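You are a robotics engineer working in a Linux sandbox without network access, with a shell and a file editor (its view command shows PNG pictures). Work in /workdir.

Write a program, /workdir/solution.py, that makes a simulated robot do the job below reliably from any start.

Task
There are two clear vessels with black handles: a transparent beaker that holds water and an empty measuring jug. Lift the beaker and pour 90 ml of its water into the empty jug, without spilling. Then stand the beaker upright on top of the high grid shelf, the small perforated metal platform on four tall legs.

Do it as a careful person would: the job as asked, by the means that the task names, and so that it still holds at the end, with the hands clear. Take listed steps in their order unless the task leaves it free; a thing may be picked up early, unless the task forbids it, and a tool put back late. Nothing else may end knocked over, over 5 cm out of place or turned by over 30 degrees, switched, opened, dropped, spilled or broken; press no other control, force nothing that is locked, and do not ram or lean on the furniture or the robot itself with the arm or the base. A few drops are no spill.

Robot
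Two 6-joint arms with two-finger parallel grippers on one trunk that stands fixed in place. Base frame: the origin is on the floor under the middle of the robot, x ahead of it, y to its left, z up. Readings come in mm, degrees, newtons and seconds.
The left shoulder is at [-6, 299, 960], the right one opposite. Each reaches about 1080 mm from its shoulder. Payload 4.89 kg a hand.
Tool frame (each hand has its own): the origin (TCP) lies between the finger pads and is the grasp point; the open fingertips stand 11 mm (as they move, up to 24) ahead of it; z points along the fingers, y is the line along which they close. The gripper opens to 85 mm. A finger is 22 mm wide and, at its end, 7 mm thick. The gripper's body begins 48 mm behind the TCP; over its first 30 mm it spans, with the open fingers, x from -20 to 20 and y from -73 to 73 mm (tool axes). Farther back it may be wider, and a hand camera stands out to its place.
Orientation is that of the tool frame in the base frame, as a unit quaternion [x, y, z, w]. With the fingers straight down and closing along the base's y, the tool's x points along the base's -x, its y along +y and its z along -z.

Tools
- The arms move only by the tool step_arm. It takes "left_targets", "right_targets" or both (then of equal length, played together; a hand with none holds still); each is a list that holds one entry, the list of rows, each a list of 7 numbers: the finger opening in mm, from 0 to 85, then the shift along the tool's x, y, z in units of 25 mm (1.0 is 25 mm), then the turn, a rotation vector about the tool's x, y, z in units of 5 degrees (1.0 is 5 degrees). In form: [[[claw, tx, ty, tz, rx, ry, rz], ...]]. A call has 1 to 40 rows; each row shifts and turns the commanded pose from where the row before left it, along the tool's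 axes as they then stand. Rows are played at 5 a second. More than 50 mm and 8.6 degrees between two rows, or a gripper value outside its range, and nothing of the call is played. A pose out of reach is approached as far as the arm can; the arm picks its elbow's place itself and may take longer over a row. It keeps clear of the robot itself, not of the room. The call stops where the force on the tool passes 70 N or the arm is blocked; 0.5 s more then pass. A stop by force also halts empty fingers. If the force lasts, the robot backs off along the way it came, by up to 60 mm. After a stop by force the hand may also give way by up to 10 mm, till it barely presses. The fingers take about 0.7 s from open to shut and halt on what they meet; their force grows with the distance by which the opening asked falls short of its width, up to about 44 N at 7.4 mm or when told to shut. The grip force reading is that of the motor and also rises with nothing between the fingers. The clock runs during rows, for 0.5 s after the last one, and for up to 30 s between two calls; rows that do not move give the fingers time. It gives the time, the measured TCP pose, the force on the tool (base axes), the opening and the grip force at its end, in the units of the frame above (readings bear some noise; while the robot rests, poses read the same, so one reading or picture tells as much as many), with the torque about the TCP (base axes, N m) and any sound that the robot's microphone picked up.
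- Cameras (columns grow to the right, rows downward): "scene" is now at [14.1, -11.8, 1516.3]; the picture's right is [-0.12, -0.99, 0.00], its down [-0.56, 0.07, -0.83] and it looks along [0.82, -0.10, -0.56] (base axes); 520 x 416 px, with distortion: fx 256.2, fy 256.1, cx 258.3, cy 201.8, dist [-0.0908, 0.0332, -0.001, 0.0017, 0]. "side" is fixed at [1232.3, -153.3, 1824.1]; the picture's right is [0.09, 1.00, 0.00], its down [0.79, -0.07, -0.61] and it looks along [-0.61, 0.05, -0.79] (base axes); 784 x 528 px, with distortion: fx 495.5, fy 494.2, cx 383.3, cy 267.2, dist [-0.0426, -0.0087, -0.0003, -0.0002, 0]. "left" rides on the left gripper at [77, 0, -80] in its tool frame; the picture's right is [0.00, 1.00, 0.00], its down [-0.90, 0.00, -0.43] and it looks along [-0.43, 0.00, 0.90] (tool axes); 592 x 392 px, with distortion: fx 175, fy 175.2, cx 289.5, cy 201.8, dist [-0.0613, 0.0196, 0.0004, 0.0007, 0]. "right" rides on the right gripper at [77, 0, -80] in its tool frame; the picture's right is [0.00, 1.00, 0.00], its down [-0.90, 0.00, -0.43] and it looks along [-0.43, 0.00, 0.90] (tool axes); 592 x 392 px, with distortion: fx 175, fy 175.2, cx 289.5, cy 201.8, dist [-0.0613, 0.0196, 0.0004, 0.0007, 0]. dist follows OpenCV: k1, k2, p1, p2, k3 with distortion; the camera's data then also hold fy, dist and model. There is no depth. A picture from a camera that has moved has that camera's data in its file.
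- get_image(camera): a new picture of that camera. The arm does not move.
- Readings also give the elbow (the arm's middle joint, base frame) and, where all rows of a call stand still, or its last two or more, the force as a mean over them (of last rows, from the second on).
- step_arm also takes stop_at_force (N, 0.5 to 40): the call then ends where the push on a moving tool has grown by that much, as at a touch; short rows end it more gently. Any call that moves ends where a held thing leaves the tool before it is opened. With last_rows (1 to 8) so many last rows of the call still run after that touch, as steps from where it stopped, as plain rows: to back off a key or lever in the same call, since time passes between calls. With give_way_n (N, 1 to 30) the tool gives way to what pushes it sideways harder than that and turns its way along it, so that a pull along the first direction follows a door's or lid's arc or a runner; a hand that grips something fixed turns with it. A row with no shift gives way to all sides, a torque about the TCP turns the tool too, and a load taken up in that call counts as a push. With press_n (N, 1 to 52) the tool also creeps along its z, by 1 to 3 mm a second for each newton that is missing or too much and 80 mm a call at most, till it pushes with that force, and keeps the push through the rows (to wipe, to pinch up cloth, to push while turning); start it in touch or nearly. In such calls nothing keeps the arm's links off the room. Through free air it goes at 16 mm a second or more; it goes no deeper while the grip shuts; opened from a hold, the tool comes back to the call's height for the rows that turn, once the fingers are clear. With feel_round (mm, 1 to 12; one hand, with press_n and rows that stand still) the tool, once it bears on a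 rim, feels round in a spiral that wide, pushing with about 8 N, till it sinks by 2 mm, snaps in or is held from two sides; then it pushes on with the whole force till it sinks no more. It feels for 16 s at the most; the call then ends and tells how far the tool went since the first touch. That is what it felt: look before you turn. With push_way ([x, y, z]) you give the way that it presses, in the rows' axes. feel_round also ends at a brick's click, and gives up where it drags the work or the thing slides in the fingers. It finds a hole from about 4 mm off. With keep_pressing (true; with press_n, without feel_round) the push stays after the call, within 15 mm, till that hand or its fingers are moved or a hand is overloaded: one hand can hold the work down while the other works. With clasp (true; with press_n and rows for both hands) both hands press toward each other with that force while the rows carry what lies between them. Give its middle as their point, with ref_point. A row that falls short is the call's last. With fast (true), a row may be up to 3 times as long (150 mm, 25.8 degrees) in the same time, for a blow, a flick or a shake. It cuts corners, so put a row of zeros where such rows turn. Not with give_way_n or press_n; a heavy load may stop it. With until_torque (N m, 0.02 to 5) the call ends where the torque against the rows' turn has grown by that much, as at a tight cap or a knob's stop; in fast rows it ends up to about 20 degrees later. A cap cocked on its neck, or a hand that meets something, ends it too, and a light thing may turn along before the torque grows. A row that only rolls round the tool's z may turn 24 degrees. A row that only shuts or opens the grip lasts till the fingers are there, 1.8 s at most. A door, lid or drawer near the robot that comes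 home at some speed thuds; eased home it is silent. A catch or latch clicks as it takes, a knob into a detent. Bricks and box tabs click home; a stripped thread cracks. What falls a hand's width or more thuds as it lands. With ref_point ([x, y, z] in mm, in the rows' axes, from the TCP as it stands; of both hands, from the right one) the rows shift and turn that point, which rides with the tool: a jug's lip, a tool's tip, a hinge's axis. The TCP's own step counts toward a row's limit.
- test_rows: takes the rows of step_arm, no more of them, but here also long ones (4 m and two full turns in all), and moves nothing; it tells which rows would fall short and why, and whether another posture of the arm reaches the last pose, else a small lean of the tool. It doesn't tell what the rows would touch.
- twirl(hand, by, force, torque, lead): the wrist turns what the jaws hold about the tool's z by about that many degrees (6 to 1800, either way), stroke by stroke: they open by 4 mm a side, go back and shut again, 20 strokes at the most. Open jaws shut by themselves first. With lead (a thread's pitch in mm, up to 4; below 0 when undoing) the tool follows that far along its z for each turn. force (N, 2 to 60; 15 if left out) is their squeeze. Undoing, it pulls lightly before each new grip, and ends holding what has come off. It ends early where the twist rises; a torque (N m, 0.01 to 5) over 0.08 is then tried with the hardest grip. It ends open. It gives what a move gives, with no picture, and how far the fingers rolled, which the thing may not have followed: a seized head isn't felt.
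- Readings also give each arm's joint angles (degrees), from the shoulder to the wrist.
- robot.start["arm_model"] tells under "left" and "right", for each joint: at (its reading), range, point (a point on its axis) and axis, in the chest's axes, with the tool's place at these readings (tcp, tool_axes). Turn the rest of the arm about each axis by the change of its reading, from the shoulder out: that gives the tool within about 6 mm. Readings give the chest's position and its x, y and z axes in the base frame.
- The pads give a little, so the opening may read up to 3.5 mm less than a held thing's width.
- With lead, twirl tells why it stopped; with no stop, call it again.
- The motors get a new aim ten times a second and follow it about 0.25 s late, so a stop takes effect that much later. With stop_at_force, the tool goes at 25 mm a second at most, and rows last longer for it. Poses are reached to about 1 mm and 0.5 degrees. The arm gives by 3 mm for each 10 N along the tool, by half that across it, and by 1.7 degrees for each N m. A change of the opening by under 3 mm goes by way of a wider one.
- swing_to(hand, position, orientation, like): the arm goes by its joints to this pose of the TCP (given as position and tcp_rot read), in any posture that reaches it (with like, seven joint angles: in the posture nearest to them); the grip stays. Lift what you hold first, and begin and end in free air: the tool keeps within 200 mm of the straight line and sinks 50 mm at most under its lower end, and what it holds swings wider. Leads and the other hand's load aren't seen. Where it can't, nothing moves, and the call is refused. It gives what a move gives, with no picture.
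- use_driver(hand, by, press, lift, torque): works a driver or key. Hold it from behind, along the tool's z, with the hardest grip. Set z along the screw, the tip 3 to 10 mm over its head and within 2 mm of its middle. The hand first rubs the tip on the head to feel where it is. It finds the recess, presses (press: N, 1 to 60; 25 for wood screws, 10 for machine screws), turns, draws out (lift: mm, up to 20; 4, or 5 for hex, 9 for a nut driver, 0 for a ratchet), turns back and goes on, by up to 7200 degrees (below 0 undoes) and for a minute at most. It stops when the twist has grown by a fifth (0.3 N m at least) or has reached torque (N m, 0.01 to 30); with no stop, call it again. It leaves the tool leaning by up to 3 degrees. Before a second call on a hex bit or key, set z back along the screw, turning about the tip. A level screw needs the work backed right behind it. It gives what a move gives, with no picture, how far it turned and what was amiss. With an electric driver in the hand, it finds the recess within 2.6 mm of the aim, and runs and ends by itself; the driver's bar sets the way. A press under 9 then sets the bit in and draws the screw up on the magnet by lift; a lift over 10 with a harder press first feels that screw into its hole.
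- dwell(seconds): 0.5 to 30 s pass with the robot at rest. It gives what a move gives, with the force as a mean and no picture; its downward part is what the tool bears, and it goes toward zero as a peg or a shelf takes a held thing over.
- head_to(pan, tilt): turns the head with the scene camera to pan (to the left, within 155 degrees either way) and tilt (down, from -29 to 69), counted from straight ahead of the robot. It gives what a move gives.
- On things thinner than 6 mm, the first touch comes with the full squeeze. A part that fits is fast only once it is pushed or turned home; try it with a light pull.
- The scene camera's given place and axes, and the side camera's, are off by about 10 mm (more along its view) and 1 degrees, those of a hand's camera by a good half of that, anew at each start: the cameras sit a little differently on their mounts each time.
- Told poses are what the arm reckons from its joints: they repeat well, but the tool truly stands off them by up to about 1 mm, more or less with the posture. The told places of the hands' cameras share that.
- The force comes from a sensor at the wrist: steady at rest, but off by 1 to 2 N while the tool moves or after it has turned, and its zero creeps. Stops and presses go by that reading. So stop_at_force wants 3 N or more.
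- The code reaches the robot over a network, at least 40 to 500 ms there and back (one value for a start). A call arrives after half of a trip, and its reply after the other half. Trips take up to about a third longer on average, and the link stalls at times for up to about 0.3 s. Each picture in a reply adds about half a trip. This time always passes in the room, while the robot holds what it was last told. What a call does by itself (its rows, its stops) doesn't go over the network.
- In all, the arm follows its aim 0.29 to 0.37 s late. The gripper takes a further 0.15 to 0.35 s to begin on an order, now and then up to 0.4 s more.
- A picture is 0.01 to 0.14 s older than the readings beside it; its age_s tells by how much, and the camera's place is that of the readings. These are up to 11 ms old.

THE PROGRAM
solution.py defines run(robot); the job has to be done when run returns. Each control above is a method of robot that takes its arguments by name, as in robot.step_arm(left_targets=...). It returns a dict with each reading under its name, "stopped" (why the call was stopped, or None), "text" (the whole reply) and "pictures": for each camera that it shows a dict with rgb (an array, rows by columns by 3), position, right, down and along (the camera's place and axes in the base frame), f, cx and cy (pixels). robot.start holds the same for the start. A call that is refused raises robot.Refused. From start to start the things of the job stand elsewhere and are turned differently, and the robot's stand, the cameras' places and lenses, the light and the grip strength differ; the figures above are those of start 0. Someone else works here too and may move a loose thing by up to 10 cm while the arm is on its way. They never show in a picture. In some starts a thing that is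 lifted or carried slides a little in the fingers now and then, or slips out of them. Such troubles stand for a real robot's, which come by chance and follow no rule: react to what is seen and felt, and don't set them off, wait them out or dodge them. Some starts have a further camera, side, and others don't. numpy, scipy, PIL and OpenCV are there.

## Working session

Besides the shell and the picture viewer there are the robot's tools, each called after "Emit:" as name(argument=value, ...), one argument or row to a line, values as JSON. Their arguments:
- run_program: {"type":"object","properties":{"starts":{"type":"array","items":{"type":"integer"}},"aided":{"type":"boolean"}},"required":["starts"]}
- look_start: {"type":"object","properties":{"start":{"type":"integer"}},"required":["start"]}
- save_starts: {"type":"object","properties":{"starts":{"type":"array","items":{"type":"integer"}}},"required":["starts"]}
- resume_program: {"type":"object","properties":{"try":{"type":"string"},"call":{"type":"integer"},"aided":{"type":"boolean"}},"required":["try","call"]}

Start 0 reads:
t: 0.0
left_position: [375.2, 97.0, 1312.0]
left_tcp_rot: [0.001, 1.0, 0.0, 0.001]
left_wrist_force: [0.0, 0.0, 0.0]
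left_moment: [0.0, 0.0, 0.0]
left_width: 85.1
left_gripper_force: 0.1
left_joint angles: [28.5, -3.0, 0.0, 67.4, 64.5, 90.1, 28.4]
left_elbow: [36.8, 424.9, 1384.0]
right_position: [342.4, -183.0, 1325.4]
right_tcp_rot: [0.0, 1.0, 0.001, 0.0]
right_wrist_force: [0.0, 0.0, 0.0]
right_moment: [0.0, 0.0, 0.0]
right_width: 85.1
right_gripper_force: 0.2
right_joint angles: [18.6, -13.3, 0.0, 73.7, 60.4, 89.9, 18.7]
right_elbow: [-35.0, -445.0, 1373.9]
chest position: [0.0, 0.0, 960.1]
chest axes: [[1.0, 0.0, 0.0], [0.0, 1.0, 0.0], [0.0, 0.0, 1.0]]
head pan, tilt: [-6.7, 34.3]
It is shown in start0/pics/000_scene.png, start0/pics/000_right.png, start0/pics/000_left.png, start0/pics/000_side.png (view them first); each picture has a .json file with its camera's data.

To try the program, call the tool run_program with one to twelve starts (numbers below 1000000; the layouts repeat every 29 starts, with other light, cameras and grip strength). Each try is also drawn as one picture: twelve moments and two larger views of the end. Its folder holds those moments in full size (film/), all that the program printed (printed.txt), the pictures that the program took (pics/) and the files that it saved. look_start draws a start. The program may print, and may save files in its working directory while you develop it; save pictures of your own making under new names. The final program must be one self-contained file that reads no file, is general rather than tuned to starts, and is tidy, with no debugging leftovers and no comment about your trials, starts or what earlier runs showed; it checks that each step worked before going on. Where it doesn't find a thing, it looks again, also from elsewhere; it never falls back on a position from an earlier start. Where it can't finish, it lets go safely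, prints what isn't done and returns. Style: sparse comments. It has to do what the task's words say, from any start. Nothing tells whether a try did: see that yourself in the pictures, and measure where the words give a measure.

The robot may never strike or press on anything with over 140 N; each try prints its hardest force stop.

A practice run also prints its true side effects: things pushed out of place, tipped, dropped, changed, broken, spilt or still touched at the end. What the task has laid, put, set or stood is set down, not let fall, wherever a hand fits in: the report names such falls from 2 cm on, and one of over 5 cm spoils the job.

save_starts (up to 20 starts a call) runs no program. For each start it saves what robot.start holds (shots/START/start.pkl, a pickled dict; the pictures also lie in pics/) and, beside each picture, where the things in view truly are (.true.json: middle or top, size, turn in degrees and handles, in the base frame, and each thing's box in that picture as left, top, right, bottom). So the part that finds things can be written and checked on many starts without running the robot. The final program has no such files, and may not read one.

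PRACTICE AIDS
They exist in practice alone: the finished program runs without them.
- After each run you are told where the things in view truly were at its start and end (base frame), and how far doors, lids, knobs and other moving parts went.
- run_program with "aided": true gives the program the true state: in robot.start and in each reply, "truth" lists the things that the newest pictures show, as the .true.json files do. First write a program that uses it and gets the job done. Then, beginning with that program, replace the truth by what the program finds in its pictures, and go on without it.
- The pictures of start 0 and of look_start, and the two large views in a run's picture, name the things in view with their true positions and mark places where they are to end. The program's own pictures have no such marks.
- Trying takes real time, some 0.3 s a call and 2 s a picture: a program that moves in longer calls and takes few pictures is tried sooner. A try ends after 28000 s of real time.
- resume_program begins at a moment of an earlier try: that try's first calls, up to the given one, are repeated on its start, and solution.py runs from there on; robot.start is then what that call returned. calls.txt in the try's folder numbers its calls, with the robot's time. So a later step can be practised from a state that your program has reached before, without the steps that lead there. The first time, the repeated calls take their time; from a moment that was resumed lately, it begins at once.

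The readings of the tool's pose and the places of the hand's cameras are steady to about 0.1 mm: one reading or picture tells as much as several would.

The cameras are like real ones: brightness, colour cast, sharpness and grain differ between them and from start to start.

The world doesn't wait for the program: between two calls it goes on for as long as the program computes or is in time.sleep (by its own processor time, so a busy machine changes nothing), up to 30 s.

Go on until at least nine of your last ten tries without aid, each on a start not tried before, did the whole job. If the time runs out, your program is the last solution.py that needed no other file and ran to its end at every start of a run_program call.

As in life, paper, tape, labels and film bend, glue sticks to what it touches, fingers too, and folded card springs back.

```bash
cd /workdir; ls -laR . | head -60; cat start0/pics/*.json; nproc; free -g; python3 -c "import cv2, scipy, numpy; print(cv2.__version__, scipy.__version__, numpy.__version__)"; pip list 2>/dev/null
```

```text
.:
total 16
drwxr-xr-x  4 agent agent 4096 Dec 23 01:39 .
drwxr-xr-x 22 root  root  4096 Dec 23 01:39 ..
drwxr-xr-x  2 agent agent 4096 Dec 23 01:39 pics
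drwxr-xr-x  3 agent agent 4096 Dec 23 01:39 start0

./pics:
total 8
drwxr-xr-x 2 agent agent 4096 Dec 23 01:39 .
drwxr-xr-x 4 agent agent 4096 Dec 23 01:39 ..

./start0:
total 12
drwxr-xr-x 3 agent agent 4096 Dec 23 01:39 .
drwxr-xr-x 4 agent agent 4096 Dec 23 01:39 ..
drwxr-xr-x 2 agent agent 4096 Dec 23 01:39 pics

./start0/pics:
total 1492
drwxr-xr-x 2 agent agent   4096 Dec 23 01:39 .
drwxr-xr-x 3 agent agent   4096 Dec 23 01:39 ..
-rw-r--r-- 1 agent agent    269 Jan  1  1970 000_left.json
-rw-r--r-- 1 agent agent 306744 Jan  1  1970 000_left.png
-rw-r--r-- 1 agent agent    273 Jan  1  1970 000_right.json
-rw-r--r-- 1 agent agent 288186 Jan  1  1970 000_right.png
-rw-r--r-- 1 agent agent    272 Jan  1  1970 000_scene.json
-rw-r--r-- 1 agent agent 343625 Jan  1  1970 000_scene.png
-rw-r--r-- 1 agent agent    275 Jan  1  1970 000_side.json
-rw-r--r-- 1 agent agent 557958 Jan  1  1970 000_side.png
{"position": [298.6, 96.9, 1391.6], "right": [0.0036, 1.0, -0.0], "down": [0.9018, -0.0032, 0.4322], "along": [0.4322, -0.0016, -0.9018], "f": 175.0, "cx": 289.5, "cy": 201.8, "fy": 175.2, "dist": [-0.0613, 0.0196, 0.0004, 0.0007, 0], "model": "radial", "age_s": 0.025}{"position": [265.1, -182.6, 1405.3], "right": [0.0032, 1.0, 0.0013], "down": [0.9022, -0.0034, 0.4315], "along": [0.4315, -0.0002, -0.9022], "f": 175.0, "cx": 289.5, "cy": 201.8, "fy": 175.2, "dist": [-0.0613, 0.0196, 0.0004, 0.0007, 0], "model": "radial", "age_s": 0.042}{"position": [14.1, -11.8, 1516.3], "right": [-0.1167, -0.9932, 0.0], "down": [-0.56, 0.0658, -0.8259], "along": [0.8202, -0.0964, -0.5638], "f": 256.2, "cx": 258.3, "cy": 201.8, "fy": 256.1, "dist": [-0.0908, 0.0332, -0.001, 0.0017, 0], "model": "radial", "age_s": 0.052}{"position": [1232.3, -153.3, 1824.1], "right": [0.0873, 0.9962, 0.0], "down":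 [0.7907, -0.0693, -0.6083], "along": [-0.606, 0.0531, -0.7937], "f": 495.5, "cx": 383.3, "cy": 267.2, "fy": 494.2, "dist": [-0.0426, -0.0087, -0.0003, -0.0002, 0], "model": "radial", "age_s": 0.1}2
               total        used        free      shared  buff/cache   available
Mem:               3           0           3           0           0           3
Swap:              0           0           0
4.12.0 1.16.1 2.3.5
```

View /workdir/start0/pics/000_scene.png

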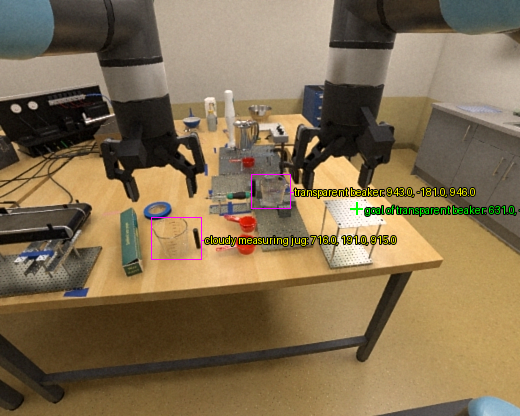

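View /workdir/start0/pics/000_right.png

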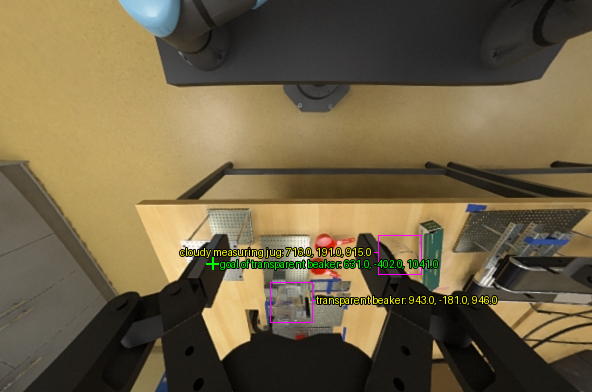

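View /workdir/start0/pics/000_left.png

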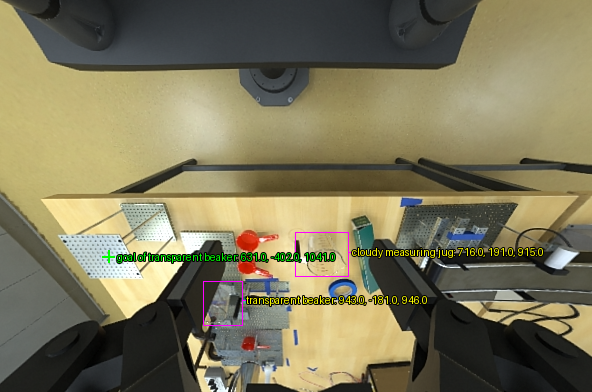

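View /workdir/start0/pics/000_side.png

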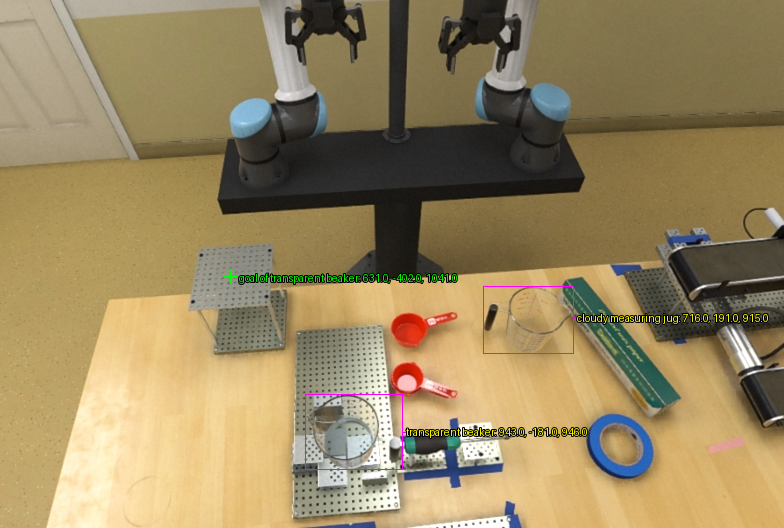

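Emit:
save_starts(
  starts=[0,1,2,3,4,5,6,7,8,9,10,11,12,13,14,15,16,17,18,19],
)

```text
shots/0: start.pkl, pics/000_scene.true.json, pics/000_right.true.json, pics/000_left.true.json, pics/000_side.true.json
shots/1: start.pkl, pics/000_scene.true.json, pics/000_right.true.json, pics/000_left.true.json, pics/000_side.true.json
shots/2: start.pkl, pics/000_scene.true.json, pics/000_right.true.json, pics/000_left.true.json, pics/000_side.true.json
shots/3: start.pkl, pics/000_scene.true.json, pics/000_right.true.json, pics/000_left.true.json, pics/000_side.true.json
shots/4: start.pkl, pics/000_scene.true.json, pics/000_right.true.json, pics/000_left.true.json, pics/000_side.true.json
shots/5: start.pkl, pics/000_scene.true.json, pics/000_right.true.json, pics/000_left.true.json, pics/000_side.true.json
shots/6: start.pkl, pics/000_scene.true.json, pics/000_right.true.json, pics/000_left.true.json, pics/000_side.true.json
shots/7: start.pkl, pics/000_scene.true.json, pics/000_right.true.json, pics/000_left.true.json, pics/000_side.true.json
shots/8: start.pkl, pics/000_scene.true.json, pics/000_right.true.json, pics/000_left.true.json, pics/000_side.true.json
shots/9: start.pkl, pics/000_scene.true.json, pics/000_right.true.json, pics/000_left.true.json, pics/000_side.true.json
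shots/10: start.pkl, pics/000_scene.true.json, pics/000_right.true.json, pics/000_left.true.json, pics/000_side.true.json
shots/11: start.pkl, pics/000_scene.true.json, pics/000_right.true.json, pics/000_left.true.json, pics/000_side.true.json
shots/12: start.pkl, pics/000_scene.true.json, pics/000_right.true.json, pics/000_left.true.json, pics/000_side.true.json
shots/13: start.pkl, pics/000_scene.true.json, pics/000_right.true.json, pics/000_left.true.json, pics/000_side.true.json
shots/14: start.pkl, pics/000_scene.true.json, pics/000_right.true.json, pics/000_left.true.json, pics/000_side.true.json
shots/15: start.pkl, pics/000_scene.true.json, pics/000_right.true.json, pics/000_left.true.json, pics/000_side.true.json
shots/16: start.pkl, pics/000_scene.true.json, pics/000_right.true.json, pics/000_left.true.json, pics/000_side.true.json
shots/17: start.pkl, pics/000_scene.true.json, pics/000_right.true.json, pics/000_left.true.json, pics/000_side.true.json
shots/18: start.pkl, pics/000_scene.true.json, pics/000_right.true.json, pics/000_left.true.json, pics/000_side.true.json
shots/19: start.pkl, pics/000_scene.true.json, pics/000_right.true.json, pics/000_left.true.json, pics/000_side.true.json
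```

Emit:
save_starts(
  starts=[20,21,22,23,24,25,26,27,28,29,30,31,32,33,34,35,36,37,38,39],
)

```text
shots/20: start.pkl, pics/000_scene.true.json, pics/000_right.true.json, pics/000_left.true.json, pics/000_side.true.json
shots/21: start.pkl, pics/000_scene.true.json, pics/000_right.true.json, pics/000_left.true.json, pics/000_side.true.json
shots/22: start.pkl, pics/000_scene.true.json, pics/000_right.true.json, pics/000_left.true.json, pics/000_side.true.json
shots/23: start.pkl, pics/000_scene.true.json, pics/000_right.true.json, pics/000_left.true.json, pics/000_side.true.json
shots/24: start.pkl, pics/000_scene.true.json, pics/000_right.true.json, pics/000_left.true.json, pics/000_side.true.json
shots/25: start.pkl, pics/000_scene.true.json, pics/000_right.true.json, pics/000_left.true.json, pics/000_side.true.json
shots/26: start.pkl, pics/000_scene.true.json, pics/000_right.true.json, pics/000_left.true.json, pics/000_side.true.json
shots/27: start.pkl, pics/000_scene.true.json, pics/000_right.true.json, pics/000_left.true.json, pics/000_side.true.json
shots/28: start.pkl, pics/000_scene.true.json, pics/000_right.true.json, pics/000_left.true.json, pics/000_side.true.json
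shots/29: start.pkl, pics/000_scene.true.json, pics/000_right.true.json, pics/000_left.true.json, pics/000_side.true.json
shots/30: start.pkl, pics/000_scene.true.json, pics/000_right.true.json, pics/000_left.true.json, pics/000_side.true.json
shots/31: start.pkl, pics/000_scene.true.json, pics/000_right.true.json, pics/000_left.true.json, pics/000_side.true.json
shots/32: start.pkl, pics/000_scene.true.json, pics/000_right.true.json, pics/000_left.true.json, pics/000_side.true.json
shots/33: start.pkl, pics/000_scene.true.json, pics/000_right.true.json, pics/000_left.true.json, pics/000_side.true.json
shots/34: start.pkl, pics/000_scene.true.json, pics/000_right.true.json, pics/000_left.true.json, pics/000_side.true.json
shots/35: start.pkl, pics/000_scene.true.json, pics/000_right.true.json, pics/000_left.true.json, pics/000_side.true.json
shots/36: start.pkl, pics/000_scene.true.json, pics/000_right.true.json, pics/000_left.true.json, pics/000_side.true.json
shots/37: start.pkl, pics/000_scene.true.json, pics/000_right.true.json, pics/000_left.true.json, pics/000_side.true.json
shots/38: start.pkl, pics/000_scene.true.json, pics/000_right.true.json, pics/000_left.true.json, pics/000_side.true.json
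shots/39: start.pkl, pics/000_scene.true.json, pics/000_right.true.json, pics/000_left.true.json, pics/000_side.true.json
```

```bash
cd /workdir; ls shots/0 shots/0/pics; cat shots/0/pics/*.true.json; python3 -c "
import pickle, numpy as np
s=pickle.load(open('shots/0/start.pkl','rb'))
for k,v in s.items():
    if k=='pictures':
        for c,p in v.items(): print(c,{a:(b if a!='rgb' else (b.shape,b.dtype)) for a,b in p.items()})
    else: print(k,':',v)
"
```

```text
shots/0:
pics
start.pkl

shots/0/pics:
000_left.json
000_left.png
000_left.true.json
000_right.json
000_right.png
000_right.true.json
000_scene.json
000_scene.png
000_scene.true.json
000_side.json
000_side.png
000_side.true.json
{"time_s": 0.0, "things": [{"name": "transparent beaker", "centre": [943.0, -181.0, 946.0], "size": [169.0, 113.0, 110.0], "yaw": -113.0, "tilt": 0, "foot_top_z": [891.0, 1001.0], "handles": [[971.0, -113.0, 959.0]], "box": [203, 281, 242, 325]}, {"name": "cloudy measuring jug", "centre": [716.0, 191.0, 915.0], "size": [169.0, 113.0, 110.0], "yaw": 79.0, "tilt": 0, "foot_top_z": [860.0, 970.0], "handles": [[703.0, 119.0, 928.0]], "box": [295, 232, 348, 276]}, {"name": "high grid shelf", "top": [631.0, -402.0, 1041.0], "size": [152.0, 152.0], "yaw": 0.0}]}{"time_s": 0.0, "things": [{"name": "transparent beaker", "centre": [943.0, -181.0, 946.0], "size": [169.0, 113.0, 110.0], "yaw": -113.0, "tilt": 0, "foot_top_z": [891.0, 1001.0], "handles": [[971.0, -113.0, 959.0]], "box": [270, 282, 312, 322]}, {"name": "cloudy measuring jug", "centre": [716.0, 191.0, 915.0], "size": [169.0, 113.0, 110.0], "yaw": 79.0, "tilt": 0, "foot_top_z": [860.0, 970.0], "handles": [[703.0, 119.0, 928.0]], "box": [378, 235, 421, 274]}, {"name": "high grid shelf", "top": [631.0, -402.0, 1041.0], "size": [152.0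, 152.0], "yaw": 0.0}]}{"time_s": 0.0, "things": [{"name": "transparent beaker", "centre": [943.0, -181.0, 946.0], "size": [169.0, 113.0, 110.0], "yaw": -113.0, "tilt": 0, "foot_top_z": [891.0, 1001.0], "handles": [[971.0, -113.0, 959.0]], "box": [251, 174, 290, 208]}, {"name": "cloudy measuring jug", "centre": [716.0, 191.0, 915.0], "size": [169.0, 113.0, 110.0], "yaw": 79.0, "tilt": 0, "foot_top_z": [860.0, 970.0], "handles": [[703.0, 119.0, 928.0]], "box": [151, 217, 201, 259]}, {"name": "high grid shelf", "top": [631.0, -402.0, 1041.0], "size": [152.0, 152.0], "yaw": 0.0}]}{"time_s": 0.0, "things": [{"name": "transparent beaker", "centre": [943.0, -181.0, 946.0], "size": [169.0, 113.0, 110.0], "yaw": -113.0, "tilt": 0, "foot_top_z": [891.0, 1001.0], "handles": [[971.0, -113.0, 959.0]], "box": [305, 394, 402, 469]}, {"name": "cloudy measuring jug", "centre": [716.0, 191.0, 915.0], "size": [169.0, 113.0, 110.0], "yaw": 79.0, "tilt": 0, "foot_top_z": [860.0, 970.0], "handles": [[703.0, 119.0, 928.0]], "box": [483, 286, 573, 353]}, {"name": "high grid shelf", "top": [631.0, -402.0, 1041.0], "size": [152.0, 152.0], "yaw": 0.0}]}stopped : None
text : t: 0.0
left_position: [375.2, 97.0, 1312.0]
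left_tcp_rot: [0.001, 1.0, 0.0, 0.001]
left_wrist_force: [0.0, 0.0, 0.0]
left_moment: [0.0, 0.0, 0.0]
left_width: 85.1
left_gripper_force: 0.1
left_joint angles: [28.5, -3.0, 0.0, 67.4, 64.5, 90.1, 28.4]
left_elbow: [36.8, 424.9, 1384.0]
right_position: [342.4, -183.0, 1325.4]
right_tcp_rot: [0.0, 1.0, 0.001, 0.0]
right_wrist_force: [0.0, 0.0, 0.0]
right_moment: [0.0, 0.0, 0.0]
right_width: 85.1
right_gripper_force: 0.2
right_joint angles: [18.6, -13.3, 0.0, 73.7, 60.4, 89.9, 18.7]
right_elbow: [-35.0, -445.0, 1373.9]
chest position: [0.0, 0.0, 960.1]
chest axes: [[1.0, 0.0, 0.0], [0.0, 1.0, 0.0], [0.0, 0.0, 1.0]]
head pan, tilt: [-6.7, 34.3]
t : 0.0
left_position : [375.2, 97.0, 1312.0]
left_tcp_rot : [0.001, 1.0, 0.0, 0.001]
left_wrist_force : [0.0, 0.0, 0.0]
left_moment : [0.0, 0.0, 0.0]
left_width : 85.1
left_gripper_force : 0.1
left_joint angles : [28.5, -3.0, 0.0, 67.4, 64.5, 90.1, 28.4]
left_elbow : [36.8, 424.9, 1384.0]
right_position : [342.4, -183.0, 1325.4]
right_tcp_rot : [0.0, 1.0, 0.001, 0.0]
right_wrist_force : [0.0, 0.0, 0.0]
right_moment : [0.0, 0.0, 0.0]
right_width : 85.1
right_gripper_force : 0.2
right_joint angles : [18.6, -13.3, 0.0, 73.7, 60.4, 89.9, 18.7]
right_elbow : [-35.0, -445.0, 1373.9]
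chest position : [0.0, 0.0, 960.1]
chest axes : [[1.0, 0.0, 0.0], [0.0, 1.0, 0.0], [0.0, 0.0, 1.0]]
head pan, tilt : [-6.7, 34.3]
scene {'position': array([  14.1,  -11.8, 1516.3]), 'right': array([-0.1167, -0.9932,  0.    ]), 'down': array([-0.56  ,  0.0658, -0.8259]), 'along': array([ 0.8202, -0.0964, -0.5638]), 'f': 256.2, 'cx': 258.3, 'cy': 201.8, 'fy': 256.1, 'dist': array([-0.0908,  0.0332, -0.001 ,  0.0017,  0.    ]), 'model': 'radial', 'age_s': 0.052, 'rgb': ((416, 520, 3), dtype('uint8'))}
right {'position': array([ 265.1, -182.6, 1405.3]), 'right': array([0.0032, 1.    , 0.0013]), 'down': array([ 0.9022, -0.0034,  0.4315]), 'along': array([ 4.315e-01, -2.000e-04, -9.022e-01]), 'f': 175.0, 'cx': 289.5, 'cy': 201.8, 'fy': 175.2, 'dist': array([-0.0613,  0.0196,  0.0004,  0.0007,  0.    ]), 'model': 'radial', 'age_s': 0.042, 'rgb': ((392, 592, 3), dtype('uint8'))}
left {'position': array([ 298.6,   96.9, 1391.6]), 'right': array([ 0.0036,  1.    , -0.    ]), 'down': array([ 0.9018, -0.0032,  0.4322]), 'along': array([ 0.4322, -0.0016, -0.9018]), 'f': 175.0, 'cx': 289.5, 'cy': 201.8, 'fy': 175.2, 'dist': array([-0.0613,  0.0196,  0.0004,  0.0007,  0.    ]), 'model': 'radial', 'age_s': 0.025, 'rgb': ((392, 592, 3), dtype('uint8'))}
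side {'position': array([1232.3, -153.3, 1824.1]), 'right': array([0.0873, 0.9962, 0.    ]), 'down': array([ 0.7907, -0.0693, -0.6083]), 'along': array([-0.606 ,  0.0531, -0.7937]), 'f': 495.5, 'cx': 383.3, 'cy': 267.2, 'fy': 494.2, 'dist': array([-0.0426, -0.0087, -0.0003, -0.0002,  0.    ]), 'model': 'radial', 'age_s': 0.1, 'rgb': ((528, 784, 3), dtype('uint8'))}
arm_model : {'left': {'at': [28.48, -3.05, 0.0, 67.44, 64.46, 90.07, 28.43], 'range': [[-170.0, 170.0], [-95.0, 112.0], [0.0, 0.0], [2.0, 164.0], [-66.0, 273.0], [-170.0, 170.0], [-175.0, 175.0]], 'point': [[60.0, 420.0, 0.0], [-5.8, 298.7, 0.0], [-5.8, 298.7, 0.0], [36.8, 424.6, 424.4], [347.5, 256.1, 593.8], [286.9, 144.4, 593.8], [375.0, 96.8, 493.9]], 'axis': [[0.0, 0.0, -1.0], [0.4769, 0.879, 0.0], [0.0, 0.0, 0.0], [0.4769, 0.879, 0.0], [-0.4769, -0.879, 0.0], [0.879, -0.4769, 0.0011], [-0.0016, -0.0006, 1.0]], 'slides': [False, False, False, False, False, False, False], 'tcp': [375.2, 96.9, 351.9], 'tool_axes': [[-1.0, 0.001, -0.0016], [0.001, 1.0, 0.0006], [0.0016, 0.0006, -1.0]]}, 'right': {'at': [18.65, -13.29, 0.0, 73.67, 60.43, 89.93, 18.67], 'range': [[-170.0, 170.0], [-95.0, 112.0], [0.0, 0.0], [2.0, 164.0], [-66.0, 273.0], [-170.0, 170.0], [-175.0, 175.0]], 'point': [[60.0, -420.0, 0.0], [15.9, -289.2, 0.0], [15.9, -289.2, 0.0], [-34.8, -444.6, 413.6], [288.1, -335.6, 607.4], [247.5, -215.3, 607.4], [342.3, -183.2, 507.5]], 'axis': [[0.0, 0.0, 1.0], [-0.3198, 0.9475, 0.0], [0.0, 0.0, 0.0], [-0.3198, 0.9475, 0.0], [0.3198, -0.9475, 0.0], [-0.9475, -0.3198, -0.001], [0.0005, 0.0015, -1.0]], 'slides': [False, False, False, False, False, False, False], 'tcp': [342.4, -183.0, 365.4], 'tool_axes': [[-1.0, 0.0004, -0.0005], [0.0004, 1.0, 0.0015], [0.0005, 0.0015, -1.0]]}}
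```

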